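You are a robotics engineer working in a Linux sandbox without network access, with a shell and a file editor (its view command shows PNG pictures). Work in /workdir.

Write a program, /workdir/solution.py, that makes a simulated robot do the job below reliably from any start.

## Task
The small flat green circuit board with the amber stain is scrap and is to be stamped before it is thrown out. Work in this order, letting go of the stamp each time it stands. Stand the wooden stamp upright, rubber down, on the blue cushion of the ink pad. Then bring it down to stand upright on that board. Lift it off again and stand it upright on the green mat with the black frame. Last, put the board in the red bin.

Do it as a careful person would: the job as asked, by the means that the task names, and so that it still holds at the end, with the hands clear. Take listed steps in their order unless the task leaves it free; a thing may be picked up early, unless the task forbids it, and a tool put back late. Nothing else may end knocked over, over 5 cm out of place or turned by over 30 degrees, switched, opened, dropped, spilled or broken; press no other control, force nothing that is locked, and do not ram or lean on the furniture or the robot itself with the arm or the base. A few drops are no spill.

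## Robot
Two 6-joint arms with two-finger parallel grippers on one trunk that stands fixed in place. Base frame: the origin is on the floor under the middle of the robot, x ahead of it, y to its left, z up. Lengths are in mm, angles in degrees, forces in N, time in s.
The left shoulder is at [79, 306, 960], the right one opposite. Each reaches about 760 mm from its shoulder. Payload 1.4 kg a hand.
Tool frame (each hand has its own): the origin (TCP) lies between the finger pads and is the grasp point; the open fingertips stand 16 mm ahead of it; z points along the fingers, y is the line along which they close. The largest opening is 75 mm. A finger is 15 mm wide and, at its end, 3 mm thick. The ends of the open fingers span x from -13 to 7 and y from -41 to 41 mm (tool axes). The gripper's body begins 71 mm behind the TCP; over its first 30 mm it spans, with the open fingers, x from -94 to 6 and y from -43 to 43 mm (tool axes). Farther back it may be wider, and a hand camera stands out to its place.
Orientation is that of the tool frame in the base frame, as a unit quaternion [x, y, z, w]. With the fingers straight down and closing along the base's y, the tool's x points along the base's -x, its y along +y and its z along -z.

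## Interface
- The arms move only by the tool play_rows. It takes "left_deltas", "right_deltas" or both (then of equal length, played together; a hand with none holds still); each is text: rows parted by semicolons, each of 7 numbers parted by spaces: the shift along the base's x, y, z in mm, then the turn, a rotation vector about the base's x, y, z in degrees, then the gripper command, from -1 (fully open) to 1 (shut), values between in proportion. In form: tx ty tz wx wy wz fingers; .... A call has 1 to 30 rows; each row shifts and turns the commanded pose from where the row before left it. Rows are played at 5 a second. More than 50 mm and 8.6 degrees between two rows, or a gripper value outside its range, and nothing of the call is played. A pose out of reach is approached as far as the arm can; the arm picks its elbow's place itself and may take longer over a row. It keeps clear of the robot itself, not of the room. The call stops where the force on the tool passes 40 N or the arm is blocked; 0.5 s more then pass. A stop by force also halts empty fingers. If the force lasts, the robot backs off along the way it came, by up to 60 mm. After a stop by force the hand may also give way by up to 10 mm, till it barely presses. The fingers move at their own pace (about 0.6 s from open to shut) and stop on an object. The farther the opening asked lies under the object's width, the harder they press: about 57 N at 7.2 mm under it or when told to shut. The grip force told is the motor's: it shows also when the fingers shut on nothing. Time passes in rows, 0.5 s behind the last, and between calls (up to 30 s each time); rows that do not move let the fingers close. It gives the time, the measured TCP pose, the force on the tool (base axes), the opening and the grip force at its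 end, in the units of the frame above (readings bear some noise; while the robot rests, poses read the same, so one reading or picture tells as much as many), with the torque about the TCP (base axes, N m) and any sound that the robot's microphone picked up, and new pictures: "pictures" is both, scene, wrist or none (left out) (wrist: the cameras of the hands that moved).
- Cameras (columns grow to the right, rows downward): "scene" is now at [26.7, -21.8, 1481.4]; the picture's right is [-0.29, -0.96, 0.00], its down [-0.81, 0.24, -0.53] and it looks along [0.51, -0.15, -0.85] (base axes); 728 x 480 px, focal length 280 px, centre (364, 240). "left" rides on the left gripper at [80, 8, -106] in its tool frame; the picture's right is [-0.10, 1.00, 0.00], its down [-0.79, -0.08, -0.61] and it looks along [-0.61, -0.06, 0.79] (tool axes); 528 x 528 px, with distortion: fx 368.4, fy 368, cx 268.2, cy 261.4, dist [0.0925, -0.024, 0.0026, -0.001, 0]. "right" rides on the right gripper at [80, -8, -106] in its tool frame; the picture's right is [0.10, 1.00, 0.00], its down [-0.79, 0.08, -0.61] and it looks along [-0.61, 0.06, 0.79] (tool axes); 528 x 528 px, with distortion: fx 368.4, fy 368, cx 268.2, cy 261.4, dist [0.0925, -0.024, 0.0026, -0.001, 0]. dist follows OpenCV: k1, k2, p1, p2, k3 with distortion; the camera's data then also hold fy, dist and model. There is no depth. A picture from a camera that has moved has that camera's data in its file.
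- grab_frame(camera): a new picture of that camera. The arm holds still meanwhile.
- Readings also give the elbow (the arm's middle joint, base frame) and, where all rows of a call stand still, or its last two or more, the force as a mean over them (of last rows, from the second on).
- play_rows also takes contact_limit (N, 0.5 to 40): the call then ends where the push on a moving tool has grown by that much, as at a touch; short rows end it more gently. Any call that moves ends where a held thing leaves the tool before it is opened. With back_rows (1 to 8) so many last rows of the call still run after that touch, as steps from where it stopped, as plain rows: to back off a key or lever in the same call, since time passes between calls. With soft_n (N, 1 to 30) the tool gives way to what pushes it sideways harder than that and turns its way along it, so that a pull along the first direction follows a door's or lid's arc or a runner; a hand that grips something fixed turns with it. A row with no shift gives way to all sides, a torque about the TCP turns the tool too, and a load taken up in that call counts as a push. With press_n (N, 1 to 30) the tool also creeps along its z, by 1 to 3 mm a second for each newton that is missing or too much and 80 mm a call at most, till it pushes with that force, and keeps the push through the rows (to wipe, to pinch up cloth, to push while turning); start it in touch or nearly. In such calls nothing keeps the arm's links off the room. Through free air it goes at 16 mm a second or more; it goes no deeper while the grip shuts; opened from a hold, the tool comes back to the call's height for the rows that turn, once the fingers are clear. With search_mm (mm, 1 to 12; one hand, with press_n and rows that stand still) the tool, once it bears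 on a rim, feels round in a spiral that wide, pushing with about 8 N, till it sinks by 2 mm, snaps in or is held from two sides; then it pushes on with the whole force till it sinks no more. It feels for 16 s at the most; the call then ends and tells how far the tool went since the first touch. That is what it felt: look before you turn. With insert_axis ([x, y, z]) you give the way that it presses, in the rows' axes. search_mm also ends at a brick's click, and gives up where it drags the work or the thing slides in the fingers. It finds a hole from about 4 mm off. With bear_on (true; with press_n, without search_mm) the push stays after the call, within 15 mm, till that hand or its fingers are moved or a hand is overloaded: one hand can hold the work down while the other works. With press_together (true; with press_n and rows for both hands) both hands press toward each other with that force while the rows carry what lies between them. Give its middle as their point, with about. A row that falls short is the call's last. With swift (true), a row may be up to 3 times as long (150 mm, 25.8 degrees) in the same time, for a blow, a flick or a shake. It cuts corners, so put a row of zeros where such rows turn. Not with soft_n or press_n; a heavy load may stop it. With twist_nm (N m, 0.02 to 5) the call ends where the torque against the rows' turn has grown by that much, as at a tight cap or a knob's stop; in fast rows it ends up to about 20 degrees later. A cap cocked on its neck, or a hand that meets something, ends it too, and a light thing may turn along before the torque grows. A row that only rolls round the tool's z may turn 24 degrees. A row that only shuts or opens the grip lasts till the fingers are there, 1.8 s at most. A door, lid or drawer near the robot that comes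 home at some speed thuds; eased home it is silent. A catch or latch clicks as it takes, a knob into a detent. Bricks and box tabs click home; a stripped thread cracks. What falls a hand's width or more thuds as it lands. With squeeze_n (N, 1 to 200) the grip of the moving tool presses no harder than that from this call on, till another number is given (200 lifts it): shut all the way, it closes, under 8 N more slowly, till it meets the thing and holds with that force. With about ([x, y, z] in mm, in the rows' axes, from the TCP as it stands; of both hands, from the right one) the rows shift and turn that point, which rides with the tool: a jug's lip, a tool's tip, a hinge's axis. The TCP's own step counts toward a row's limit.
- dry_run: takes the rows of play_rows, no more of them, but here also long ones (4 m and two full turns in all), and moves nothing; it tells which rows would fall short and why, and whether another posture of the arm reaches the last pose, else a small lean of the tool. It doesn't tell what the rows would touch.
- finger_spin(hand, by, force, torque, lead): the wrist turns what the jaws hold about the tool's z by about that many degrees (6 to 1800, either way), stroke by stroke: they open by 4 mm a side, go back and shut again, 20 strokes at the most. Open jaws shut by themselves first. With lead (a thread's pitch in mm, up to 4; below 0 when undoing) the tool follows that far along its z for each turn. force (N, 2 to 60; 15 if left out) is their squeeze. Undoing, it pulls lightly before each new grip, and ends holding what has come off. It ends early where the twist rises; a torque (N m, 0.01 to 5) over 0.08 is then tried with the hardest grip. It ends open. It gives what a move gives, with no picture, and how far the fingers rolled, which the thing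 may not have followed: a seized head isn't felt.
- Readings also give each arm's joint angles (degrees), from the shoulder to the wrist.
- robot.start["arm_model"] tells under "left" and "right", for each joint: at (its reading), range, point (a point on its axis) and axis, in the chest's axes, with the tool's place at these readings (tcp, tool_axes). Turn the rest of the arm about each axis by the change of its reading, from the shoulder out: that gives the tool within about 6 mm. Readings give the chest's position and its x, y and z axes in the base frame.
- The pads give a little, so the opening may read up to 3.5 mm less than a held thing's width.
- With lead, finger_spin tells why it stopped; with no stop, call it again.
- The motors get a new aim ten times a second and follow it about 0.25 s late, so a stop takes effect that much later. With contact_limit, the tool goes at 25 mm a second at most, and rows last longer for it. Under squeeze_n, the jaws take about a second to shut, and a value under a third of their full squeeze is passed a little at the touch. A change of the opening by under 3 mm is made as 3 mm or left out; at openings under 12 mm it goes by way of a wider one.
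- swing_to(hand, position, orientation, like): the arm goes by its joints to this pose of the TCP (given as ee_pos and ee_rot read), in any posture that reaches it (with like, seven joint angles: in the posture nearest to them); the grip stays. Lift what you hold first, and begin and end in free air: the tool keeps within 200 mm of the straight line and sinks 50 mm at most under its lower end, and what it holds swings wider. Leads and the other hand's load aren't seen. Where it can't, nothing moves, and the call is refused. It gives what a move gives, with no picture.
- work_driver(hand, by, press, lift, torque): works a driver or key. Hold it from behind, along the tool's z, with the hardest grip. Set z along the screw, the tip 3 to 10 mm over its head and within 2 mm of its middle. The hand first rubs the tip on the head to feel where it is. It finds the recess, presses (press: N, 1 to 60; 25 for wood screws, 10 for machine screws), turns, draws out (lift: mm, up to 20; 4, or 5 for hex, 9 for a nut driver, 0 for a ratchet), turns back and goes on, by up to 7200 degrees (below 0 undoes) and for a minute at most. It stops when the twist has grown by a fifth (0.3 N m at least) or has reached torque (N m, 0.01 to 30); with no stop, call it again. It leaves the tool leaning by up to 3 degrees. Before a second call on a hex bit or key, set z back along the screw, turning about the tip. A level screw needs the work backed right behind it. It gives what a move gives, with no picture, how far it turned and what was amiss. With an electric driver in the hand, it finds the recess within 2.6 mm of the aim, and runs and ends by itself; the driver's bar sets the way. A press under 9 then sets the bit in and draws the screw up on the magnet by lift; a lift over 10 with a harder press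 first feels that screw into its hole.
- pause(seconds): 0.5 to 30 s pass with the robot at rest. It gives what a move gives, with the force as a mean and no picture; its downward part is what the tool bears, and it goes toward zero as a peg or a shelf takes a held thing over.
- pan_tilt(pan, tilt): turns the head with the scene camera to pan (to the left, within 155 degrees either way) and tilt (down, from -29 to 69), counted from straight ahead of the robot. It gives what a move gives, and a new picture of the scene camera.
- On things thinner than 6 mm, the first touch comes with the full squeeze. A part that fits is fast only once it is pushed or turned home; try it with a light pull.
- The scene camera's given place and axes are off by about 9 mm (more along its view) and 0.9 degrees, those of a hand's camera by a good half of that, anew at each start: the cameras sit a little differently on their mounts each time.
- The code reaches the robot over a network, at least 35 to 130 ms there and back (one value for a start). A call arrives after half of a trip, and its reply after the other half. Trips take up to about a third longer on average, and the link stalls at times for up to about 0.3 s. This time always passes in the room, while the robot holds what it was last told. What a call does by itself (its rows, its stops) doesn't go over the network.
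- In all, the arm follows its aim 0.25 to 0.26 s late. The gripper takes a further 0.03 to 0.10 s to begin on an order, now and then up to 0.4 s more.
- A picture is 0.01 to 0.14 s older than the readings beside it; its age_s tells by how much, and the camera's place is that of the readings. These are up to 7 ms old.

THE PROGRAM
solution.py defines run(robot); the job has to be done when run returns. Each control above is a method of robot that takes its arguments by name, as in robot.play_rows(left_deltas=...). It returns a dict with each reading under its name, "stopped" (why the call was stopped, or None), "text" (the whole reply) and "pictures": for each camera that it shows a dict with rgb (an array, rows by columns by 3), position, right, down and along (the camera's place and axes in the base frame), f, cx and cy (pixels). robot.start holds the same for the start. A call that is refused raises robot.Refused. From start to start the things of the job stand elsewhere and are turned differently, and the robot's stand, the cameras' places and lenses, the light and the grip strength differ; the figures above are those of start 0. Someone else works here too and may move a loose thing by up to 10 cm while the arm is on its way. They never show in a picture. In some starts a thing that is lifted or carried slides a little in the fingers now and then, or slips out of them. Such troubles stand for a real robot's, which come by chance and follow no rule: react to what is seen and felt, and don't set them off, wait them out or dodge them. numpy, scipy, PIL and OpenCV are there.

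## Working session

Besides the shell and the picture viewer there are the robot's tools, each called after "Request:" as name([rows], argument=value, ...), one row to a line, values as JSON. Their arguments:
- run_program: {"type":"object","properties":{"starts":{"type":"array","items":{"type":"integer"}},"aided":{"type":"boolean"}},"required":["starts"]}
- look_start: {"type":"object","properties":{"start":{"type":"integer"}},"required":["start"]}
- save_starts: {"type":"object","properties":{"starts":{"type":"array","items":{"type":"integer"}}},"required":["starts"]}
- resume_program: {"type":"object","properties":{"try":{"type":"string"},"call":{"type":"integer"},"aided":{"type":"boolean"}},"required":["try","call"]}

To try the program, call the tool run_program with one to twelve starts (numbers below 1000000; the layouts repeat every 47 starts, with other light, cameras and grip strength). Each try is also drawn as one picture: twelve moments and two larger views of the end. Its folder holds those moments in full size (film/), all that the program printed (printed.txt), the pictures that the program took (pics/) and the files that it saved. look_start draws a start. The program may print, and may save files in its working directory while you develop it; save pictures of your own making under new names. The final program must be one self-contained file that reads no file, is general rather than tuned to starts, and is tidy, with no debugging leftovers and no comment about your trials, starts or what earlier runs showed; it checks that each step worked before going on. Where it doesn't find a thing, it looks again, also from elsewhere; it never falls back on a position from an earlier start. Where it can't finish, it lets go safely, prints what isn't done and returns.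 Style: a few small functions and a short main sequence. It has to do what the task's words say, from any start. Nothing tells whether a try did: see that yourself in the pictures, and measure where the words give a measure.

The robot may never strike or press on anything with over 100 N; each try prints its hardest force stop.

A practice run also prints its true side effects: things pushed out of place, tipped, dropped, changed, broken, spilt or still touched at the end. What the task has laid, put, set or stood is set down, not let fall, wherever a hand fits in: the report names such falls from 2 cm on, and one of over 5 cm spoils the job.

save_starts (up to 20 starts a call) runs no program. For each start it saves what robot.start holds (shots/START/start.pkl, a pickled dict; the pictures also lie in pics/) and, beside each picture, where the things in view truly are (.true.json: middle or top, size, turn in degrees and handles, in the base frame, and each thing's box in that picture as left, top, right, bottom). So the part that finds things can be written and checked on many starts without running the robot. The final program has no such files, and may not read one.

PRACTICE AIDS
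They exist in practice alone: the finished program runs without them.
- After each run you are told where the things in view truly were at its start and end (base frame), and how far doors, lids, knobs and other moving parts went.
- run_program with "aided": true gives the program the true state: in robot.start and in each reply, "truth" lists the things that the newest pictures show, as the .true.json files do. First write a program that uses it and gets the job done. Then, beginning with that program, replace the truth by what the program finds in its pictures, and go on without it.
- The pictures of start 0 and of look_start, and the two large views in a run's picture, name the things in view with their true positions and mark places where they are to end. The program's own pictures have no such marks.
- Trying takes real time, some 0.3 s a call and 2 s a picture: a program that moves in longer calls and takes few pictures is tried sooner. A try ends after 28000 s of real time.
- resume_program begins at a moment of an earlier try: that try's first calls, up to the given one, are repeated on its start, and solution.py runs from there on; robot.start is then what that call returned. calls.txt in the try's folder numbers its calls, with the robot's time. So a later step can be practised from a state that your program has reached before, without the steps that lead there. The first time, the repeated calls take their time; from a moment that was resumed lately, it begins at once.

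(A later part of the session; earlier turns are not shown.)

```bash
cd /workdir; ls; wc -l src/*; cat build.sh; cat src/a_geom.py src/b_see.py
```

```text
build.sh
cal.py
col.py
e1.py
e2.py
e3.py
e4.py
e5.py
ed.py
ex0.py
kin0.py
lib.py
lie.pkl
mode_board.py
mont.py
pics
runs
shapefit.py
shots
sizefit.py
sizefit2.py
solution.py
src
src_v1
src_v2
src_v3
src_v4
src_v5
src_v6
src_v7
src_v8
stampset.pkl
start0
t_ahead.py
t_band.py
t_band2.py
t_bin.py
t_body.py
t_body2.py
t_body3.py
t_body4.py
t_cap.py
t_crop.py
t_crop2.py
t_dec.py
t_far.py
t_find.py
t_ground.py
t_hand.py
t_head.py
t_hue.py
t_ih2.py
t_ih2.sh
t_inhand.py
t_joint.py
t_lie.py
t_lie2.py
t_lie3.py
t_mat.py
t_mkset.py
t_plan.py
t_plan2.py
t_plan3.py
t_push.py
t_q.py
t_rel.py
t_rel2.py
t_replay.py
t_scene.py
t_seat.py
t_shape.py
t_show.sh
t_slides.py
t_stamp.py
t_succ.py
t_sum.py
t_sumrel.sh
t_tip.py
t_tmp.py
t_tmp2.py
t_track.py
t_true.py
tab.py
v
  144 src/a_geom.py
  308 src/b_see.py
  402 src/c_arm.py
  136 src/d_stamp.py
  233 src/e_board.py
   24 src/f_run.py
   14 src/y_back.py
   23 src/y_drop.py
    9 src/y_lie.py
   97 src/z_debug.py
 1390 total
#!/bin/bash
cd /workdir
cat src/a_geom.py src/b_see.py src/c_arm.py src/d_stamp.py src/e_board.py src/f_run.py > solution.py
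[ "$1" = final ] || cat src/z_debug.py >> solution.py
[ -f "src/y_$1.py" ] && cat src/y_$1.py >> solution.py
python -c "import ast;ast.parse(open('solution.py').read())"
"""Stamp the scrap board and put it in the red bin. Lengths in mm, angles in degrees."""
from contextlib import suppress
from itertools import islice, product, repeat

import cv2
import numpy as np
from scipy.ndimage import binary_dilation, map_coordinates
from scipy.optimize import least_squares
from scipy.spatial.transform import Rotation

inv, norm = np.linalg.inv, np.linalg.norm
BENCH = 885.0
OPEN = 75.0


class Trouble(Exception):
    """A step did not work out; the job takes a new look and tries it again."""


# ---------------------------------------------------------------- poses: 4 x 4 matrices, or arrays of them

def shift(x=0.0, y=0.0, z=0.0):
    v = np.stack(np.broadcast_arrays(x, y, z), -1)
    T = np.tile(np.eye(4), v.shape[:-1] + (1, 1))
    T[..., :3, 3] = v
    return T


def turn(x=0.0, y=0.0, z=0.0):
    """The pose of a rotation vector."""
    v = np.stack(np.broadcast_arrays(x, y, z), -1)
    T = np.tile(np.eye(4), v.shape[:-1] + (1, 1))
    T[..., :3, :3] = Rotation.from_rotvec(v.reshape(-1, 3), degrees=True).as_matrix().reshape(v.shape + (3,))
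    return T


def aim(azimuth, tilt):
    """Fingers down and closing level, then tilted forward toward the azimuth; the camera trails behind."""
    return turn(z=azimuth) @ turn(y=180 - np.asarray(tilt))


def nudged(T, d):
    """T shifted by d[:3] and turned about its own origin by d[3:], both in base axes."""
    out = turn(*d[3:]) @ T
    out[..., :3, 3] = T[:3, 3] + np.transpose(d[:3])
    return out


def step(A, B):
    """The nudge that takes pose A to pose B."""
    return np.r_[B[:3, 3] - A[:3, 3], Rotation.from_matrix(B[:3, :3] @ A[:3, :3].T).as_rotvec(degrees=True)]


def apply(T, points):
    return np.asarray(points, float) @ np.swapaxes(T[..., :3, :3], -1, -2) + T[..., None, :3, 3]


def yaw_of(T):
    return np.degrees(np.arctan2(T[..., 1, 0], T[..., 0, 0]))


def lean_of(T):
    return np.degrees(np.arccos(T[..., 2, 2].clip(-1, 1)))


def toppled(T):
    return lean_of(T) > 45


def wrap(angle, period=360):
    return (angle + period / 2) % period - period / 2


def distance(A, B):
    return norm(A[..., :2, 3] - B[..., :2, 3], axis=-1)


def agree(A, B, reach, angle=10):
    """Whether a thing seen at A, if seen at all, is still where it was at B."""
    return A is not None and distance(A, B) < reach and abs(wrap(yaw_of(A) - yaw_of(B))) < angle


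def risk(margin, scale):
    """A cost that is 1 where a margin is used up, and dies away as it grows."""
    return np.exp(np.clip(-margin / scale, -50, 50))


def grid(*axes):
    """All combinations of the axes' values, as one array for each axis."""
    return np.array(list(product(*axes)), float).T


# ---------------------------------------------------------------- shapes: lists of convex parts

def box(xs, ys, zs):
    return grid(xs, ys, zs).T


def rounded(length, width, low, high, r=2.5):
    return np.vstack([box((-x, x), (-y, y), (low + dz, high - dz))
                      for x, y, dz in ((length - r, width - r, 0), (length, width - r, r), (length - r, width, r))])


def lathe(*profile):
    a = np.radians(np.arange(0, 360, 20))
    return np.vstack([np.c_[r * np.cos(a), r * np.sin(a), z + 0 * a] for r, z in profile])


SHAPES = {
    'cushion': [box((-50.2, 50.2), (-31.2, 31.2), (14,))],
    'board': [box((-80, 80), (-50, 50), (2.4, 4))],
    'mat': [box((-120, 120), (-90, 90), (0, 3))],
    'bin': [np.vstack([box((-78, 78), (-49, 49), (0,)), box((-78,), (-49, 49), (30,)),
                       box((-19, 78), (-49, 49), (44,))]),
            box((-19, 85), (-53, 53), (41.6, 44))],
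    'stamp': [rounded(31.2, 15.2, 10, 17.3),
              lathe((8.8, 17), (7, 36)),
              lathe((7, 36), (10.8, 48), (15, 56), (16, 63), (12.3, 72.4), (0, 78.8))],
}
# The stamp's wood reaches further down only till it is inked, and a white label covers most of one long side.
BLOCK = rounded(31.2, 15.6, 4, 17.3)
LABEL = box((-26, 26), (16,), (0, 15))
RUBBER = box((-30, 30), (-15, 15), (0,))
# Where the stamp may stand on a thing: half length, half width, height. On the mat, that is inside its frame.
SURFACES = {'cushion': (50, 31, 14), 'board': (80, 50, 4), 'mat': (82, 52, 3)}
# Hue range, least saturation, and the mix of channels that falls off at the thing's outline.
COLOURS = {
    'stamp': (12, 35, 0.2, (1, 0, -1)),
    'cushion': (205, 240, 0.25, (-1, 0, 1)),
    'board': (37, 157, 0.15, (0, 1, -1)),
    'mat': (157, 195, 0.14, (-1, 1, 0)),
    'bin': (-15, 12, 0.30, (1, -1, 0)),
}
KNOB = shift(z=63)
TOPPLED = shift(z=16) @ turn(x=90)


def hand_shape(opening):
    """The two fingers and the gripper's body, in the tool frame."""
    finger = np.array([(6, 0, 16), (-2, 0, 16), (6, 3, 16), (-14, 0, 3), (7, 21, -50), (7, 0, -70),
                       (-75, 0, -60), (-75, 18, -70), (7, 21, -70)], float) + (0, opening / 2, 0)
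    return [finger, finger * (1, -1, 1), box((-94, 8), (-50, 50), (-100, -61))]


# ---------------------------------------------------------------- seeing

EDGE_TRIM = 3.0


class Eye:
    """What has been learnt about a camera's pose error: a twist and a height, with their covariance."""

    def __init__(self, twist, height):
        self.error = np.zeros(4)
        self.cov = np.diag([twist, twist, twist, height]) ** 2.0

    def true(self, read, more=0.0):
        e = self.error + more
        return shift(z=e[3]) @ read @ turn(*e[:3])

    def read(self, true):
        return shift(z=-self.error[3]) @ true @ turn(*-self.error[:3])


class View:
    """A picture, white-balanced on the bench, from a camera at `mount` on a carrier read at `carrier`."""

    def __init__(self, picture, eye, carrier=None, mount=np.eye(4)):
        self.eye, self.mount, self.close = eye, mount, carrier is not None
        self.carrier = camera_pose(picture) if carrier is None else carrier
        self.K = np.array([[picture['f'], 0, picture['cx']], [0, picture.get('fy', picture['f']), picture['cy']],
                           [0, 0, 1]])
        self.dist = np.array(picture.get('dist', np.zeros(5)), float)
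        rgb = cv2.GaussianBlur(picture['rgb'].astype(np.float32), (0, 0), 0.7)
        pale = rgb[rgb.min(2) >= 0.7 * rgb.max(2)]
        self.rgb = rgb / np.median(pale[pale.sum(1) >= 0.75 * np.percentile(pale.sum(1), 97)], 0).clip(1)
        self.hsv, self.burnt = cv2.cvtColor(self.rgb, cv2.COLOR_RGB2HSV), rgb[..., 0] > 245
        self.hidden = np.ones(rgb.shape[:2], bool)
        self.hidden[3:-3, 3:-3] = False

    def pose(self, more=0.0):
        return self.eye.true(self.carrier, more) @ self.mount

    def pixels(self, points):
        p = apply(inv(self.pose()), points)
        xy = p[:, :2] / p[:, 2:].clip(5)
        r2 = (xy ** 2).sum(1, keepdims=True).clip(0, 1.5)
        xy = xy * (1 + self.dist[0] * r2 + self.dist[1] * r2 ** 2)
        return xy * self.K.diagonal()[:2] + self.K[:2, 2]

    def rays(self, pixels):
        """Pixels as points on the undistorted image plane at distance 1."""
        return cv2.undistortPoints(np.reshape(pixels, (-1, 1, 2)).astype(float), self.K, self.dist)[:, 0]

    def at_height(self, pixel, z):
        T = self.pose()
        ray = T[:3, :3] @ np.r_[self.rays(pixel)[0], 1]
        return T[:3, 3] + ray * (z - T[2, 3]) / min(ray[2], -0.01)

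    def draw(self, shape, T, grow=0):
        mask = np.zeros(self.hidden.shape, np.uint8)
        for part in shape:
            hull = cv2.convexHull((self.pixels(apply(T, part)) * 8).clip(-1e5, 1e5).astype(np.int32))
            cv2.fillConvexPoly(mask, hull, 1, shift=3)
        return cv2.dilate(mask, np.ones((2 * grow + 1,) * 2)) > 0

    def coloured(self, name):
        low, high, saturation, _ = COLOURS[name]
        h, s, v = cv2.split(self.hsv)
        if name == 'stamp':  # wood looks yellower where it is shaded or overexposed; strong yellow is the stain
            high, s = np.select([v < 0.7, self.burnt & (s < 0.4)], [54, 43], high), s * (s < 0.78)
        mask = np.uint8(((h - low) % 360 < high - low) & (s > saturation) & (s * v > 0.08))
        if name == 'stamp':
            return cv2.medianBlur(mask, 3) > 0
        return cv2.morphologyEx(mask, cv2.MORPH_OPEN, np.ones((3, 3))) > 0


def camera_pose(picture):
    T = shift(*picture['position'])
    T[:3, :3] = Rotation.from_matrix(np.c_[picture['right'], picture['down'], picture['along']]).as_matrix()
    return T


def solid(name, mask):
    """The mask cleaned, and filled in. Thin things of a like colour are cut off the stamp; the others are convex."""
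    mask = closed = mask.astype(np.uint8)
    if name == 'stamp':
        thin, wide = (cv2.getStructuringElement(cv2.MORPH_ELLIPSE, (2 * int(mask.sum() ** 0.5 / k) + 1,) * 2)
                      for k in (28, 7))
        mask = cv2.morphologyEx(mask, cv2.MORPH_OPEN, thin)
        closed = cv2.morphologyEx(mask, cv2.MORPH_CLOSE, wide)
    contours = cv2.findContours(closed, cv2.RETR_EXTERNAL, cv2.CHAIN_APPROX_NONE)[0]
    if contours and name != 'stamp':
        contours = [cv2.convexHull(np.vstack(contours))]
    return mask, cv2.drawContours(np.zeros(mask.shape, np.uint8), contours, -1, 1, -1)


def sharpened(view, name, p, normals):
    """Outline pixels set to a fraction of a pixel along their normals, without those where no true edge is."""
    s = np.arange(-3, 3.6, 0.5)
    line = p[:, None] + normals[:, None] * s[:, None]
    profile = map_coordinates(view.rgb @ COLOURS[name][3], line.transpose(2, 0, 1)[::-1], order=1, mode='nearest')
    fall = (-np.diff(profile)).clip(0) ** 2
    p = p + normals * (fall @ (s[1:] - 0.25) / (fall.sum(1) + 1e-9))[:, None]
    sharpness = fall.max(1) ** 0.5
    keep = sharpness > 0.009
    if name == 'stamp':  # it doesn't end where its wood fades into ink
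        ink = (abs(view.hsv[..., 0] - 285) < 45) & (np.ptp(view.rgb, axis=2) > 0.05)
        keep &= ~np.any([map_coordinates(ink, (p + out * normals).T[::-1], order=0) for out in (2, 4, 6)], 0)
        keep &= sharpness > 0.5 * np.percentile(np.r_[sharpness, 0], 75)
    return p[keep]


def outline(view, name, mask):
    """The mask filled in, and rays through its visible outline; no rays where too little of it shows."""
    mask, filled = solid(name, mask)
    if not filled.any():
        return filled > 0, None
    p = np.vstack(cv2.findContours(filled, cv2.RETR_EXTERNAL, cv2.CHAIN_APPROX_NONE)[0])[:, 0]
    p = p[(cv2.dilate(mask, np.ones((3, 3))) > view.hidden)[p[:, 1], p[:, 0]]]
    p = p[::len(p) // 200 + 1]
    smooth = cv2.GaussianBlur(filled.astype(np.float32), (0, 0), 2)
    slopes = np.stack(np.gradient(smooth)[::-1], -1)[p[:, 1], p[:, 0]]
    p = sharpened(view, name, p, -slopes / (norm(slopes, axis=1, keepdims=True) + 1e-9))
    return filled > 0, view.rays(p) if len(p) >= 20 else None


def outline_gaps(shape, T, rays):
    """How far outside of the shape's silhouette each ray passes; T is the shape's pose from the camera."""
    gaps = []
    for part in shape:
        p = apply(T, part)
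        p = p[:, :2] / p[:, 2:].clip(5)
        hull = p[cv2.convexHull(p.astype(np.float32), returnPoints=False)[:, 0]]
        side = np.roll(hull, -1, 0) - hull
        n = side[:, ::-1] * (1, -1) / (norm(side, axis=1, keepdims=True) + 1e-12)
        gaps.append((rays @ n.T - (hull * n).sum(1)).max(1))
    return np.min(gaps, 0)


def bare_faces(T):
    """The stamp's long side that a camera sees, and its rubber if that shows too; T is its pose from the camera."""
    _, y, z, _ = inv(T)[:, 3]
    return [LABEL * (1, np.sign(y), 1), RUBBER][:1 + (z < 0)]


def fit(view, name, rays, start, spread, learn=False, first=(0, 0, 0), rough=0.2):
    """The pose near `start` whose silhouette follows the rays, its cost, and what it teaches about the camera."""
    root = np.linalg.cholesky(inv(view.eye.cov)).T
    focal, fixed = view.K[0, 0], inv(view.pose())
    x = np.r_[first, np.zeros(7 if learn else 3)]
    pivot = KNOB if name == 'stamp' else np.eye(4)

    def pose(x):
        return nudged(start @ pivot, x[:6]) @ inv(pivot)

    def residuals(x, soft, weight):
        T = (inv(view.pose(x[6:])) if learn else fixed) @ pose(x)
        gaps = outline_gaps(SHAPES[name], T, rays)
        if name == 'stamp':
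            for other in (np.minimum(gaps, outline_gaps([BLOCK], T, rays)),
                          *(outline_gaps([face], T, rays) for face in bare_faces(T))):
                gaps = np.where(abs(other) < abs(gaps), other, gaps)
        gaps = np.sign(gaps) * soft * np.sqrt(np.log1p((gaps * focal / soft) ** 2) * weight / len(rays))
        if not learn:
            return np.r_[gaps, x / spread]
        # No picture shows the camera's twist about the vertical, so that is held near zero.
        return np.r_[gaps, x[:6] / spread, root @ x[6:], view.carrier[2, :3] @ (view.eye.error + x[6:])[:3] / 2.5]

    for stage in ((rough * focal * norm(rays.std(0)) + 3, 2), (3, 10), (1, 40)):
        result = least_squares(residuals, x, args=stage, x_scale=3.0, max_nfev=30, ftol=1e-4)
        x = result.x
    lesson = (x[6:], inv(result.jac.T @ result.jac)[6:, 6:]) if learn else (0.0, view.eye.cov)
    return pose(x), result.cost, lesson


def overlap(view, name, T, mask):
    """How well the thing's silhouette and the mask agree. The stamp's label may be any colour; its rubber is dark."""
    model, shown = view.draw(SHAPES[name], T), ~view.hidden
    if name == 'stamp':
        label, *rubber = (view.draw([face], T) for face in bare_faces(inv(view.pose()) @ T))
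        mask = mask | label & model & (view.hsv[..., 2] > 0.5)
        for face in rubber:
            model, mask = model | face, mask & ~face | face & (view.hsv[..., 2] < 0.5)
    return (model & mask & shown).sum() / max(((model | mask) & shown).sum(), 1)


def patches(view, name, height, near, within):
    """Masks of the thing's colour that may be the thing, each with the spot on the bench where it lies."""
    size = np.ptp(np.vstack(SHAPES[name]), axis=0)
    _, labels, stats, centres = cv2.connectedComponentsWithStats(view.coloured(name).astype(np.uint8))
    spots = {i: view.at_height(centres[i], height + size[2] / 2) for i in np.argsort(-stats[:, 4])
             if i and stats[i, 4] >= 12}
    spots = {i: spot for i, spot in spots.items() if (abs(spot[:2] - near) < within).all()}
    while spots:
        first, spot = next(iter(spots.items()))
        group = [i for i in spots if norm(spots[i] - spot) < 0.6 * size.max() + 35]
        spots = {i: s for i, s in spots.items() if i not in group}
        full = (view.draw(SHAPES[name], shift(*spot[:2], height)) & ~view.hidden).sum()
        for mask in (np.isin(labels, group), labels == first)[:len(group)]:  # the smaller ones may not belong
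            if 0.2 * full < mask.sum() < 2.2 * full:
                yield mask, view.at_height(np.argwhere(mask).mean(0)[::-1], height + size[2] / 2)


def trial_poses(view, name, mask, spot, height):
    """The likeliest ways in which the thing may rest with its middle over the spot."""
    middle = np.vstack(SHAPES[name])[:, 2].max() * 0.45
    for rest in (np.eye(4), TOPPLED)[:1 + (name == 'stamp')]:
        yaws = np.arange(0, 360 if name == 'bin' or rest is TOPPLED else 180, 20)
        poses = shift(*spot[:2], height) @ turn(z=yaws) @ shift(*-rest[:2, 2] * middle) @ rest
        yield from sorted(poses, key=lambda T: -overlap(view, name, T, mask))[:len(poses) // 4]


def find(view, name, guess=None, height=BENCH):
    """The pose of a thing at rest, anywhere on the bench or near the guess; None where it isn't seen."""
    near, within = ((595, 0), (305, 720)) if guess is None else (guess[:2, 3], 220)
    spread = np.array([60, 60, 5, 3, 3, 60] if name == 'stamp' else [60, 60, 0.5, 0.2, 0.2, 60])
    found = []
    for mask, spot in patches(view, name, height, near, within):
        mask, rays = outline(view, name, mask)
        if rays is None:
            continue
        starts = [*trial_poses(view, name, mask, spot, height), *[guess] * (guess is not None)]
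        fits = [fit(view, name, rays, start, spread, view.close and name != 'stamp') for start in starts]
        T, _, lesson = min(fits, key=lambda f: f[1] + lean_of(f[0]) / 18
                           + (0 if guess is None else distance(f[0], guess) / 15))
        score = overlap(view, name, view.pose() @ inv(view.pose(lesson[0])) @ T, mask)
        found.append((score - 0.13 * toppled(T), T, lesson))  # other things pass more easily for a toppled stamp
    score, T, lesson = max(found, key=lambda f: f[0], default=(0, None, None))
    if score < (0.75 if view.close and name != 'stamp' else 0.55):
        return None
    view.eye.error, view.eye.cov = view.eye.error + lesson[0], lesson[1]
    if guess is not None and name in SURFACES and (T[:3, 0] @ guess[:3, 0]) < 0:
        T = T @ turn(z=180)
    return T


def offset(view, name, T, mask):
    """The shift that gives the thing's silhouette about the middle and the size of the mask."""
    model = view.draw(SHAPES[name], T) & ~view.hidden
    depth = apply(inv(view.pose()) @ T, np.vstack(SHAPES[name]))[:, 2].mean()
    old, new = (np.r_[view.rays(np.argwhere(m).mean(0)[::-1])[0], 1] * depth for m in (model, mask & ~view.hidden))
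    return view.pose()[:3, :3] @ (new * np.clip(model.sum() / mask.sum(), 0.6, 1.6) ** 0.5 - old)


def track(view, name, guess, spread):
    """The pose of a thing that should be within `spread` of the guess; None where it isn't."""
    coloured, expected = view.coloured(name) & ~view.hidden, view.draw(SHAPES[name], guess, int(view.K[0, 0] / 25))
    labels = cv2.connectedComponents(coloured.astype(np.uint8))[1]
    hits = np.bincount(labels[coloured & expected], minlength=1)
    if hits.max() < 20 or (expected & ~view.hidden).sum() < 20:
        return None
    whole, found = np.isin(labels, np.flatnonzero(hits > 0.03 * hits.max())), [(0.55, None)]
    filled = solid(name, whole)[1] > 0
    for patch, handicap in ((whole, 0), (whole & expected, 0.03)):  # the background may be of a like colour
        mask, rays = outline(view, name, patch)
        if rays is not None:
            fits = [fit(view, name, rays, guess, np.array(spread), first=first, rough=rough)
                    for first, rough in product(((0, 0, 0), offset(view, name, guess, mask)), (0, 0.2))]
            T = min(fits, key=lambda f: f[1])[0]
            around = view.draw(SHAPES[name], T, int(view.K[0, 0] / 15))
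            found.append((overlap(view, name, T, filled & around) - handicap, T))
    return max(found, key=lambda f: f[0])[1]


def bare_bench(view):
    """Where the picture shows the pale top of the bench."""
    bare = (view.hsv[..., 1] < 0.17) & (view.hsv[..., 2] > 0.62)
    return cv2.morphologyEx(bare.astype(np.uint8), cv2.MORPH_CLOSE, np.ones((3, 3))) > 0


def sample(view, image, x, y):
    """The image's values at these places on the bench; nan where they are out of sight."""
    points = np.stack(np.broadcast_arrays(x, y, BENCH), -1)
    pixels = view.pixels(points.reshape(-1, 3))
    values = map_coordinates(np.where(view.hidden, np.nan, image), pixels.T[::-1], order=1, cval=np.nan)
    return values.reshape(points.shape[:-1])


def front_edge(view, xs, ys):
    """The x of the bench's front edge, at those of the ys where bare bench is seen to begin behind its dark trim."""
    light = sample(view, view.hsv[..., 2], xs, ys[:, None])
    bare = sample(view, bare_bench(view), xs, ys[:, None]) > 0.5
    begins = np.array([bare[:, i + 2:i + 14].all(1) & (light[:, i - 8:i - 2] < 0.55).any(1) & ~bare[:, i - 2]
                       for i in range(8, len(xs) - 14)]).T
    edges = np.full(len(ys), np.nan)
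    for row in np.flatnonzero(begins.any(1)):
        i = begins[row].argmax() + 8
        edges[row] = xs[i - 2 + np.nan_to_num(np.diff(light[row, i - 2:i + 8])).argmax()] - EDGE_TRIM
    return edges[np.isfinite(edges)]


def camera_mount(views):
    """A hand camera's true place on its gripper, from where the two dark fingertips show in its pictures."""
    view, tips = views[0], np.array([(4.5, -39, 16), (4.5, 39, 16)])
    dark = np.all([(v.hsv[..., 2] < 0.55) & (np.ptp(v.rgb, axis=2) < 0.12) for v in views], 0)
    seen = []
    for u, v in view.pixels(apply(view.eye.true(view.carrier), tips)).astype(int):
        labels = cv2.connectedComponents(dark[v - 35:v + 35, u - 35:u + 35].astype(np.uint8))[1]
        rows, columns = np.nonzero(labels == np.bincount(labels[-1], minlength=2)[1:].argmax() + 1)
        if len(rows) == 0 or rows.min() == 0:
            return None
        seen.append((u - 35 + columns[rows < rows.min() + 4].mean(), v - 35 + rows.min()))

    def gaps(d):
        p = apply(inv(shift(*d) @ view.mount), tips)
        return np.r_[(p[:, :2] / p[:, 2:] - view.rays(seen)).ravel() * view.K[0, 0], d / 6]

    result = least_squares(gaps, np.zeros(3))
    return shift(*result.x) @ view.mount if result.cost < 6 else None
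```

```bash
cd /workdir; cat src/c_arm.py src/d_stamp.py
```

```text
# ---------------------------------------------------------------- moving

class Ground:
    """How high things stand on the bench, judged from where the head's camera sees it bare."""
    XS, YS = np.arange(2.5, 1000, 5), np.arange(-897.5, 900, 5)

    def __init__(self, view, things):
        edges = front_edge(view, np.arange(230, 520, 1.5), np.arange(-400.0, 400, 10))
        if len(edges) < 10:
            raise Trouble('the edge of the bench is not seen')
        self.edge, self.stamp = np.percentile(edges, 30), None
        heights = np.where(bare_bench(view), 0.0, 45.0)
        for name, height in (('cushion', 17), ('mat', 10), ('board', 5), ('stamp', 0)):
            if name in things:
                shape = [box((-58, 58), (-112, 112), (0, 16))] if name == 'cushion' else SHAPES[name]
                heights[view.draw(shape, things[name], 4) & (heights > 0)] = height
        heights = np.nan_to_num(sample(view, heights, self.XS[:, None], self.YS), nan=45)
        heights[self.XS < self.edge + 12] = 0
        self.heights = cv2.dilate(cv2.erode(heights, np.ones((3, 3))), np.ones((7, 7)))

    def clearance(self, poses, points):
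        """How far the lowest of the points stays above whatever is under it, for each pose."""
        x, y, z = np.moveaxis(apply(poses, points), -1, 0)
        top = self.heights[(x / 5).astype(int).clip(0, len(self.XS) - 1),
                           ((y + 900) / 5).astype(int).clip(0, len(self.YS) - 1)]
        top = BENCH + np.where(x < self.edge - 6, -60, top)
        if self.stamp is not None:
            near = np.hypot(x - self.stamp[0, 3], y - self.stamp[1, 3]) < 45
            top = np.where(near, self.stamp[2, 3] + 80, top)
        return (z - top).min(-1)


JOINT_RANGES = np.array([(-140, 140), (-88, 118), (22, 175), (-88, 88), (-88, 88), (-118, 118)])
WRIST_TO_TCP = shift(44, 0, 166.2)
FINGERS = np.vstack([box((-4, 6), (-41, 41), (16,)), box((-28, 7), (-47, 47), (-15,))])
GRIPPER = np.vstack([box((-94, -44, 8), (-52, 0, 52), (-60, -110, -170)), box((70, 98), (-20, 20), (-104, -128))])
HAND = np.vstack([FINGERS, GRIPPER])
BALL = lathe((0, -1), (0.7, -0.7), (1, 0), (0.7, 0.7), (0, 1))
ALONG = np.linspace(0, 1, 241)  # a route is a pose for each of these fractions of the way


class Arm:
    """One arm. Poses are true ones, as far as its camera has told; `read` and `command` are the motors' own."""

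    def __init__(self, robot, name):
        self.robot, self.name, self.reply = robot, name, robot.start
        self.side = 1 if name == 'left' else -1
        self.shoulder = shift(60, 300 * self.side, 960)
        self.command, self.bias = self.read(), np.zeros(6)
        self.eye, self.mount = Eye(2.5, 6), inv(self.read()) @ camera_pose(robot.start['pictures'][name])
        self.opening, self.calibrated, self.last_look = OPEN, False, self.joints(self.read())
        self.load, self.way_back = np.zeros((0, 3)), []

    def read(self):
        T = shift(*self.reply[self.name + '_ee_pos'])
        T[:3, :3] = Rotation.from_quat(self.reply[self.name + '_ee_rot']).as_matrix()
        return T

    def pose(self):
        return self.eye.true(self.read())

    def width(self):
        return self.reply[self.name + '_grip_width']

    def forearm(self):
        """A convex shape round the elbow and the wrist, in the base frame."""
        wrist = (self.read() @ inv(WRIST_TO_TCP))[:3, 3]
        return np.vstack([self.reply[self.name + '_elbow'] + 105 * BALL, wrist + 75 * BALL])

    def forward(self, joints):
        q = np.moveaxis(joints, -1, 0)
        return (self.shoulder @ turn(z=q[0]) @ shift(x=20) @ turn(y=q[1]) @ shift(z=264) @ turn(y=q[2])
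                @ shift(-60, 0, 245) @ turn(y=q[3]) @ shift(z=74) @ turn(x=q[4]) @ turn(z=q[5]) @ WRIST_TO_TCP)

    def joints(self, poses):
        """Joint angles for the poses; beyond reach the elbow's angle runs on out of its range."""
        wrist = inv(self.shoulder) @ poses @ inv(WRIST_TO_TCP)
        yaw = np.arctan2(wrist[..., 1, 3], wrist[..., 0, 3])
        M = turn(z=-np.degrees(yaw)) @ wrist
        pitch = (np.arctan2(M[..., 0, 2], M[..., 2, 2]) + np.pi / 4) % (2 * np.pi) - np.pi / 4
        r, z = M[..., 0, 3] - 20 - 74 * np.sin(pitch), M[..., 2, 3] - 74 * np.cos(pitch)
        upper, fore, offset = 264, np.hypot(60, 245), np.arctan2(60, 245)
        cosine = (r * r + z * z - upper ** 2 - fore ** 2) / (2 * upper * fore)
        bend = np.arccos(cosine.clip(-1, 1)) - (cosine - 1).clip(0)
        lean = np.arctan2(r, z) - np.arctan2(fore * np.sin(bend), upper + fore * np.cos(bend))
        return np.degrees(np.stack([yaw, lean, bend + offset, pitch - lean - bend - offset,
                                    np.arcsin(-M[..., 1, 2].clip(-1, 1)), np.arctan2(M[..., 1, 0], M[..., 1, 1])], -1))

    def body_room(self, poses):
        """How far the hand's camera and the gripper stay from the two shoulders, their beam and the head's post."""
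        x, y, z = np.moveaxis(apply(poses, [(88, 0, -108), (-48, 0, -109)]), -1, 0)
        y = y * self.side
        return np.min([norm([x - 60, y - 300, (z - 970).clip(0)], axis=0) - (88, 120),
                       np.hypot(x - 60, y + 300) - 150,
                       np.hypot((x - 150).clip(0), (z - 870).clip(0)) - (8, 72),
                       np.hypot(x, y) - (45, 100)], (0, -1))

    def ease(self, poses):
        """The least room that any joint has left at these poses; 1.5 mm from the robot's body count as a degree."""
        poses = self.eye.read(poses)
        q = self.joints(poses)
        room = np.minimum(q - JOINT_RANGES[:, 0], JOINT_RANGES[:, 1] - q)
        return np.minimum((room * (1, 1, 0.5, 1, 1, 1)).min(-1), self.body_room(poses) / 1.5)

    def within_reach(self, commands):
        """The commanded poses, each drawn in as far as the joints' ranges need; the elbow stays a little bent."""
        q = self.joints(commands)
        q = q + np.outer((30 - q[:, 2]).clip(0), (0, -0.5, 1, -0.5, 0, 0))
        return self.forward(q.clip(*(JOINT_RANGES + (1, -1)).T))

    def rows(self, commands, openings):
        """The argument that takes the hand from its present command through these ones."""
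        rows = [(*step(a, b), 1 - 2 * opening / OPEN)
                for a, b, opening in zip([self.command, *commands], commands, openings)]
        return {self.name + '_deltas': ';'.join(' '.join(f'{v:.3f}' for v in row) for row in rows)}

    def reaches(self, route):
        """Whether the robot itself finds the route in reach."""
        rows = self.rows(self.within_reach(route[8::8]), repeat(self.opening))
        return 'short' not in self.robot.dry_run(**rows)['text']

    def play(self, commands, openings=None):
        """Plays commanded poses as rows, and one more that stands still."""
        openings = [self.opening] * len(commands) if openings is None else list(openings)
        commands, openings, self.opening = [*commands, commands[-1]], openings + openings[-1:], openings[-1]
        for first in range(0, len(commands), 30):
            self.reply = self.robot.play_rows(**self.rows(commands[first:first + 30], openings[first:]))
            self.command = commands[first:first + 30][-1]
            if self.reply['stopped'] or 'out of reach' in self.reply['text']:
                self.command, self.bias = self.read(), np.zeros(6)
                if 'left the tool' in self.reply['text'] + str(self.reply['stopped']):
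                    self.way_back = []
                raise Trouble(f"the {self.name} arm stopped: {self.reply['stopped'] or 'out of reach'}")

    def follow(self, route, pace):
        """Follows closely spaced commanded poses, starting and ending gently, by `pace` mm a row at the most."""
        route = self.within_reach(route)
        turns = Rotation.from_matrix(route[1:, :3, :3] @ route[:-1, :3, :3].transpose(0, 2, 1)).magnitude()
        length = np.cumsum(np.maximum(norm(np.diff(route[:, :3, 3], axis=0), axis=1), 340 * turns))
        t = np.linspace(0, 1, int(1.5 * length[-1] / pace) + 2)[1:]
        self.play([*route[1 + np.searchsorted(length, length[-1] * (3 - 2 * t[:-1]) * t[:-1] ** 2)], route[-1]])

    def line(self, command):
        return nudged(self.command, np.outer(step(self.command, command), ALONG))

    def move(self, goal, pace=25):
        """Goes straight to a pose nearby."""
        self.follow(self.line(nudged(self.eye.read(goal), self.bias)), pace)

    def settle(self, goal, pace=25):
        """Goes straight to a pose nearby, and makes up for the sag and friction of the joints."""
        for _ in range(4):
            self.move(goal, pace)
            miss = step(self.read(), self.eye.read(goal))
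            if norm(miss[:3]) < 2 and norm(miss[3:]) < 1:
                return
            self.bias = (self.bias + 0.9 * miss).clip((-15, -15, -20, -4, -4, -4), (15, 15, 20, 4, 4, 4))

    def routes(self, goal):
        """Ways to a pose, the low and straight ones first, then those that go joint by joint."""
        line = self.line(self.eye.read(goal))
        arch = np.minimum(1, 6 * np.minimum(ALONG, 1 - ALONG))
        joints = np.linspace(self.joints(line[0]), self.joints(line[-1]), len(line))
        return ([shift(z=lift * arch) @ line for lift in (0, 15, 30, 50, 80)]
                + [self.forward(joints - np.outer(arch, (0, lift, stretch, 0, 0, 0)))
                   for stretch, lift in product((0, 15), (0, 3, 6, 10, 15, 22))])

    def fault(self, route, ground):
        """How much a route lacks in room over the ground and in the joints' ranges, beyond what its ends do."""
        poses = self.eye.true(route)
        ease, room = self.ease(poses), ground.clearance(poses, np.vstack([HAND, self.load]))
        strain = min(1, ease[0], ease[-1]) - 0.1 - ease.min()
        jump = abs(np.diff(self.joints(route), axis=0)).max() > 4
        lack = np.minimum(room[0] + 100 * ALONG, room[-1] + 100 * (1 - ALONG)).clip(max=24) - 3 - room
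        return max(0, lack.max()) + 10 * max(0, strain) + 1000 * jump

    def travel(self, goal, ground):
        """Goes to a pose by the lowest way that clears the ground."""
        self.bias, routes = np.zeros(6), self.routes(goal)
        faults = np.array([self.fault(route, ground) for route in routes])
        for i in np.argsort(faults, kind='stable'):
            if faults[i] < faults.min() + 20 and self.reaches(routes[i]):
                return self.follow(routes[i], 38)
        raise Trouble(f'the {self.name} arm finds no way')

    def touch_down(self, goal, push=8):
        """Lowers the hand to about `goal`, till it is held up `push` mm above its command. Gives the height there."""
        self.move(shift(z=10) @ goal, 10)
        free = np.clip(self.read()[2, 3] - self.command[2, 3], 2, 5)  # friction alone holds it up that much
        for height in range(2, -64, -4):
            before = self.read()[2, 3]
            self.move(shift(z=height) @ goal, 6)
            if self.read()[2, 3] - self.command[2, 3] > free + push and before - self.read()[2, 3] < 2:
                return self.pose()[2, 3] - goal[2, 3]
        raise Trouble('nothing was felt under the hand')

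    def relax(self):
        """Stops pushing: the command comes back to where the hand is."""
        self.bias = np.zeros(6)
        self.follow(self.line(self.read()), 10)

    def grip(self, opening):
        self.play([self.command] * 6, np.interp(range(6), (-1, 3), (self.width(), opening)))
        if opening:
            self.load, self.way_back = np.zeros((0, 3)), []

    def let_go(self, ground):
        """Puts what the hand holds back where it was taken from, opens the hand and draws it back and up."""
        way = []
        with suppress(Trouble):
            if self.way_back:
                self.travel(shift(z=30) @ self.eye.true(self.way_back[0]), ground)
                self.follow(self.line(self.way_back[0]), 8)
                way = self.way_back[1:]
        self.grip(OPEN)
        if way or self.read()[2, 3] < BENCH + 100:
            with suppress(Trouble):
                for command in way or [shift(z=15) @ self.command @ shift(z=-60)]:
                    self.follow(self.line(command), 15)
            self.follow(self.line(shift(z=40) @ self.command), 15)

    def look(self, at_load=False):
        """A view from the hand's camera. The more the posture has changed, the less its known error is trusted."""
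        picture = self.robot.grab_frame(camera=self.name)['pictures'][self.name]
        change, self.last_look = norm(self.joints(self.read()) - self.last_look), self.joints(self.read())
        self.eye.cov = self.eye.cov + np.diag((0.3 + change / 40) * np.array([1, 1, 1, 4])) ** 2
        view = View(picture, self.eye, self.read(), self.mount)
        view.hidden |= view.draw(hand_shape(self.width()), self.pose(), 7 if self.calibrated else 16)
        if len(self.load) and not at_load:
            view.hidden |= view.draw([self.load], self.pose(), 10)
        return view

    def parked(self):
        return shift(190, 530 * self.side, 1080) @ aim(60 * self.side, 30)


def viewpoints(arm, ground, spot):
    """Poses from which the hand's camera looks down on a spot on the bench: the easiest first, each unlike the last."""
    azimuth, tilt, away = grid(range(-120, 121, 10), range(0, 61, 5), (125, 145, 170))
    poses = shift(*spot[:2], BENCH) @ aim(azimuth, tilt) @ shift(x=15, z=-away)
    straight = np.degrees(np.arctan2(*(spot[:2] - arm.shoulder[:2, 3])[::-1]))
    cost = (risk(arm.ease(poses) - 4, 3) + risk(ground.clearance(poses, HAND) - 25, 6)
            + tilt / 150 + abs(azimuth - straight) / 600 + abs(away - 145) / 400)
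    while cost.min() < 1.2:
        best = cost.argmin()
        yield poses[best]
        cost[abs(azimuth - azimuth[best]) < 25] = np.inf


def vantage(arm, ground, pose, points):
    """A pose near the given one and of the same bearing, from which the hand's camera has the points in plain view."""
    x, y, z = grid(range(-120, 121, 20), range(-120, 121, 20), (0, 25, 50))
    poses = shift(x, y, z) @ pose
    p = apply(inv(poses @ arm.mount), points)
    rays = p[..., :2] / p[..., 2:].clip(5)
    beyond = (abs(rays - (0, -0.15)) - (0.62, 0.47)).max(-1).clip(0).mean(-1)
    blinds = hand_shape(arm.width()) + [arm.load] * (len(arm.load) > 0)
    hidden = (outline_gaps(blinds, inv(arm.mount), rays.reshape(-1, 2)) < 0.05).reshape(len(poses), -1).mean(-1)
    return poses[(risk(arm.ease(poses) - 2, 3) + risk(ground.clearance(poses, np.vstack([HAND, arm.load])) - 22, 6)
                  + 6 * beyond + 2 * hidden + norm([x, y, z], axis=0) / 400).argmin()]


class Job:
    """The robot, and what it last saw of the bench."""

    def __init__(self, robot):
        self.robot, self.things, self.ground, self.head_offset = robot, {}, None, np.zeros(3)
        self.arms, self.tried = (Arm(robot, 'left'), Arm(robot, 'right')), []

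    def staleness(self, tools):
        """A cost for grips that are turned much like those with which the present step has already failed."""
        return 0.1 * sum((tools[..., :3, :3] * T[:3, :3]).sum((-1, -2)) > 2.8 for T in self.tried) ** 2

    def park(self, but=None):
        for arm in self.arms:
            if self.ground is None:
                arm.move(shift(*arm.pose()[:2, 3], max(1000, arm.pose()[2, 3])) @ aim(0, 5))
                arm.follow(arm.forward(np.linspace(arm.joints(arm.command), arm.joints(arm.parked()), 241)), 38)
            elif arm is not but and norm(step(arm.pose(), arm.parked())) > 40:
                arm.travel(arm.parked(), self.ground)

    def let_go(self):
        for arm in self.arms:
            with suppress(Exception):
                arm.let_go(self.ground)

    def head_view(self, pan=0, tilt=53):
        picture = self.robot.pan_tilt(pan=pan, tilt=tilt)['pictures']['scene']
        return View({**picture, 'position': picture['position'] + self.head_offset}, Eye(0.1, 0.1))

    def views(self):
        """Views of the bench: from the head, turned this way and that, and then from the hands, held high."""
        for pan, tilt in ((0, 53), (25, 50), (-25, 50), (0, 62), (0, 42)):
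            yield self.head_view(pan, tilt)
        for arm, y in product(self.arms, (450, 120)):
            self.park(but=arm)
            arm.travel(shift(self.ground.edge + 30, y * arm.side, BENCH + 140) @ aim(0, 20), self.ground)
            yield arm.look()

    def survey(self, *needed):
        """Moves the arms out of the way and finds the things, looking from elsewhere while one is missing."""
        self.park()
        self.things = {}
        for count, view in enumerate(self.views()):
            self.find_all(view)
            if count == 0:
                self.ground = Ground(view, self.things)
            self.ground.stamp = self.things.get('stamp')
            if all(name in self.things for name in needed):
                return self.park()
        raise Trouble('not seen: ' + ', '.join(name for name in needed if name not in self.things))

    def find_all(self, view):
        """Adds the things that are still missing. The stamp may hide a part of any, and the board one of the bin."""
        stamp, border = find(view, 'stamp'), view.hidden.copy()
        if stamp is not None:
            view.hidden |= view.draw([*SHAPES['stamp'], BLOCK], stamp, 2)
        for name in ('cushion', 'board', 'mat', 'bin'):
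            if name == 'bin':
                view.hidden |= binary_dilation(view.coloured('board'), iterations=2)
            if name not in self.things and (T := find(view, name)) is not None:
                self.things[name] = T
        view.hidden = border
        if stamp is not None and 'stamp' not in self.things:
            if lean_of(stamp) < 15:
                upright = shift(*stamp[:2, 3], self.height_at(stamp)) @ turn(z=yaw_of(stamp))
                seen = track(view, 'stamp', upright, (30, 30, 1, 0.5, 0.5, 20))
                stamp = upright if seen is None else seen
            self.things['stamp'] = stamp

    def height_at(self, T):
        """The height of the surface under a pose."""
        for name, (length, width, height) in SURFACES.items():
            if name in self.things and (abs((inv(self.things[name]) @ T)[:2, 3]) < (length + 15, width + 15)).all():
                return BENCH + height
        return BENCH

    def sightings(self, arm, name):
        """Finds a thing with a hand's camera, from one side after another. Gives its pose and the view each time."""
        self.park(but=arm)
        seen = None
        for pose in viewpoints(arm, self.ground, self.things[name][:3, 3]):
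            arm.travel(pose, self.ground)
            view = arm.look()
            if (T := find(view, name, self.things[name])) is not None:
                self.things[name] = seen = T
                yield T, view
        if seen is None:
            raise Trouble(f'the {arm.name} hand does not see the {name}')

    def approach(self, arm, name, choose):
        """Brings the hand by sight to the first of the poses that choose(thing) gives in the thing's frame.

        The arm's error changes with its posture, so the thing is found anew with the hand turned as it will work:
        first from where it shows whole, then from the first pose. Gives the poses in the base frame.
        """
        for count in range(4):
            before = self.things[name]
            tools, corners = choose(before), apply(before, np.vstack(SHAPES[name]))
            points = (corners[:, None] + corners).reshape(-1, 3) / 2
            arm.travel(vantage(arm, self.ground, before @ tools[0], points), self.ground)
            far = find(arm.look(), name, before)
            if far is None:
                raise Trouble(f'the {name} is not where it was')
            self.things[name] = far
            if agree(far, before, 50, 15):
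                arm.travel(far @ tools[0], self.ground)
                near = track(arm.look(), name, far, (6, 6, 4, 1, 1, 2))
                if agree(near, far, 20):
                    return near @ tools
                if count and agree(far, before, 8):
                    return far @ tools
        raise Trouble(f'the {name} keeps moving')

    def calibrate(self, arm):
        """Learns where the hand's camera sits and how the hand truly leans, from a few looks at a flat thing.

        Gives that thing's name and the poses at which it was seen.
        """
        name = min(('cushion', 'board'), key=lambda n: distance(self.things[n], arm.shoulder) + 100 * (n != 'board')
                   if n in self.things else np.inf)
        views = []
        for pose in viewpoints(arm, self.ground, self.things[name][:3, 3]):
            arm.travel(pose, self.ground)
            views.append(arm.look())
            if len(views) >= 3 and (mount := camera_mount(views)) is not None:
                arm.mount, arm.calibrated = mount, True
                break
        for view in views:
            view.mount = arm.mount
        return name, [T for view in views if (T := find(view, name, self.things[name])) is not None]

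    def align(self):
        """Corrects the place of the head's camera, so that it shows things where the left hand's camera does."""
        self.survey('cushion', 'board')
        before, (name, seen) = self.things, self.calibrate(self.arms[0])
        self.survey(name)
        if not seen or not agree(self.things[name], before[name], 12):
            raise Trouble(f'the {name} is not where it was')
        self.head_offset[:2] += np.median(seen - before[name], 0)[:2, 3]


# ---------------------------------------------------------------- the stamp

BACK_OFF = shift(z=-80)
LIFT = shift(z=24)


def spare(name, places):
    """How far the rubber stays inside a thing's surface, for stamp poses in that thing's frame."""
    return (SURFACES[name][:2] - abs(apply(places, RUBBER)[..., :2])).min((-1, -2))


def places_on(name):
    """Upright poses of the stamp in a thing's frame, and the risk of missing its surface with each."""
    length, width, height = SURFACES[name]
    x, y, yaw = grid((-0.4, 0, 0.4), (-0.5, -0.25, 0, 0.25, 0.5), range(0, 360, 10))
    places = shift(x * length, y * width, height) @ turn(z=yaw)
    room = spare(name, places)
    return places[room > 7], (risk(room, 9) + np.hypot(x, y) / 4)[room > 7]


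def reach_risk(arm, ground, tools):
    """The risk of reaching the stamp with these tool poses: coming in along the fingers, and lifting it."""
    ease = np.min([arm.ease(T) for T in (tools, tools @ BACK_OFF, LIFT @ tools)], 0)
    room = np.min([ground.clearance(tools @ shift(z=back), GRIPPER) for back in (0, -40, -80)], 0)
    return risk(ease, 4) + risk(room, 8)


def plan_stamp(job, name):
    """The arm, and the grip on the knob, with which the stamp is best taken and stood on the target."""
    ground, stamp, target = job.ground, job.things['stamp'], job.things[name]
    ground.stamp = None
    spin, tilt, shallow = grid(range(0, 360, 15), (*range(0, 71, 5), 73), (0, 1))
    if toppled(stamp):
        spin, tilt, shallow = grid((-97, -90, -83, 83, 90, 97), range(-70, 76, 5), (1,))
    grips = KNOB @ aim(spin, tilt) @ shift(3 - 4 * shallow, 0, 2 - 7 * shallow)
    awkward = abs(tilt) / 400 + 0.15 * shallow + risk(apply(stamp @ grips, GRIPPER)[..., 2].min(-1) - BENCH, 4)
    places, misses = places_on(name)
    misses = misses + abs(wrap(yaw_of(target @ places) - yaw_of(stamp))) / 2000
    best = (8.0, None, None)
    for arm in job.arms:
        taking = reach_risk(arm, ground, stamp @ grips) + job.staleness(stamp @ grips) + awkward
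        for i in np.argsort(taking):
            if taking[i] < best[0]:
                cost = taking[i] + (reach_risk(arm, ground, target @ places @ grips[i]) + misses).min()
                best = min(best, (cost, arm, grips[i]), key=lambda plan: plan[0])
    cost, arm, grip = best
    if arm is None:
        raise Trouble(f'no grip takes the stamp to the {name}')
    ground.stamp = stamp
    job.tried.append(stamp @ grip)
    return arm, grip


def stamp_in_hand(arm, held):
    """The stamp's pose in the tool frame, as the hand's camera shows it: it may have slid since it was gripped."""
    if not 15 < arm.width() < 40:
        arm.way_back = []
        raise Trouble('the stamp is not in the hand')
    seen = track(arm.look(at_load=True), 'stamp', arm.pose() @ held, (3.5, 3.5, 3.5, 7, 7, 9))
    held = held if seen is None else inv(arm.pose()) @ seen
    arm.load = apply(held, np.vstack([RUBBER, box((-30, 30), (-15, 15), (17,)), box((-9, 9), (-9, 9), (62,))]))
    return held


def take_stamp(job, arm, grip):
    """Closes in on the knob by sight, grips it and lifts the stamp. Gives its pose in the tool frame."""
    stamp = job.things['stamp']
    goal, arm.opening = stamp @ grip, OPEN
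    arm.travel(goal @ BACK_OFF, job.ground)
    for back, leeway in ((-40, 50), (0, 25), (0, 15), (0, 15)):
        seen = track(arm.look(), 'stamp', stamp, (30, 30, 8, 4, 4, 8))
        if not agree(seen, stamp, leeway, 20):
            raise Trouble('the stamp is not where it was')
        goal, stamp = shift(*(seen @ KNOB - stamp @ KNOB)[:3, 3]) @ goal, seen
        if norm(step(arm.pose(), goal)[:3]) < 2.5:
            break
        (arm.move if back else arm.settle)(goal @ shift(z=back))
    # The head's camera and the arm disagree about all things much as they do about the stamp.
    disagreement = shift(*(stamp - job.things['stamp'])[:2, 3])
    job.things = {name: disagreement @ T for name, T in job.things.items()}
    held = inv(arm.pose()) @ stamp
    arm.grip(0)
    arm.way_back, job.ground.stamp = [arm.command, arm.command @ BACK_OFF], None
    arm.move(LIFT @ goal, 12)
    return stamp_in_hand(arm, held)


def set_stamp(job, arm, name, held):
    """Brings the stamp over the target, sets it down by feel, lets go and backs off."""
    places, misses = places_on(name)

    def tools(target):
        place = places[(reach_risk(arm, job.ground, target @ places @ inv(held)) + misses).argmin()]
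        return shift(z=(35, 20, 0)) @ place @ inv(held)

    for _ in range(3):  # planned anew where the stamp has slid on the way
        if name == 'mat':  # so far out the arm sags, and its camera rides too low to measure anything flat
            _, over, down = shift(z=8) @ job.things[name] @ tools(job.things[name])
            arm.travel(shift(z=15) @ over @ shift(z=-15), job.ground)
        else:
            _, over, down = job.approach(arm, name, tools)
        arm.settle(over)
        place, before, held = down @ held, held, stamp_in_hand(arm, held)
        if norm(step(before, held)) < 8:
            break
    arm.touch_down(place @ inv(held))
    arm.relax()
    arm.grip(OPEN)
    job.ground.stamp = arm.pose() @ held
    arm.move(arm.pose() @ BACK_OFF)


def stands_on(job, name):
    """Whether the head's camera shows the stamp upright on the named thing."""
    job.survey('stamp', name)
    stamp = job.things['stamp']
    return lean_of(stamp) < 15 and spare(name, inv(job.things[name]) @ stamp) > -3


def stand_stamp(job, name):
    """Takes the stamp from wherever it is and stands it on the named thing."""
    job.survey('stamp', name)
    if name == 'mat' and toppled(job.things['stamp']):  # no grip on a toppled stamp reaches that far
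        stand_stamp(job, 'board')
    arm, grip = plan_stamp(job, name)
    if not arm.calibrated:
        job.calibrate(arm)
    set_stamp(job, arm, name, take_stamp(job, arm, grip))
    if not stands_on(job, name):
        raise Trouble(f'the stamp does not stand upright on the {name}')


def leave_stamp(job):
    """Makes sure that the stamp is still on the mat."""
    if not stands_on(job, 'mat'):
        stand_stamp(job, 'mat')
```

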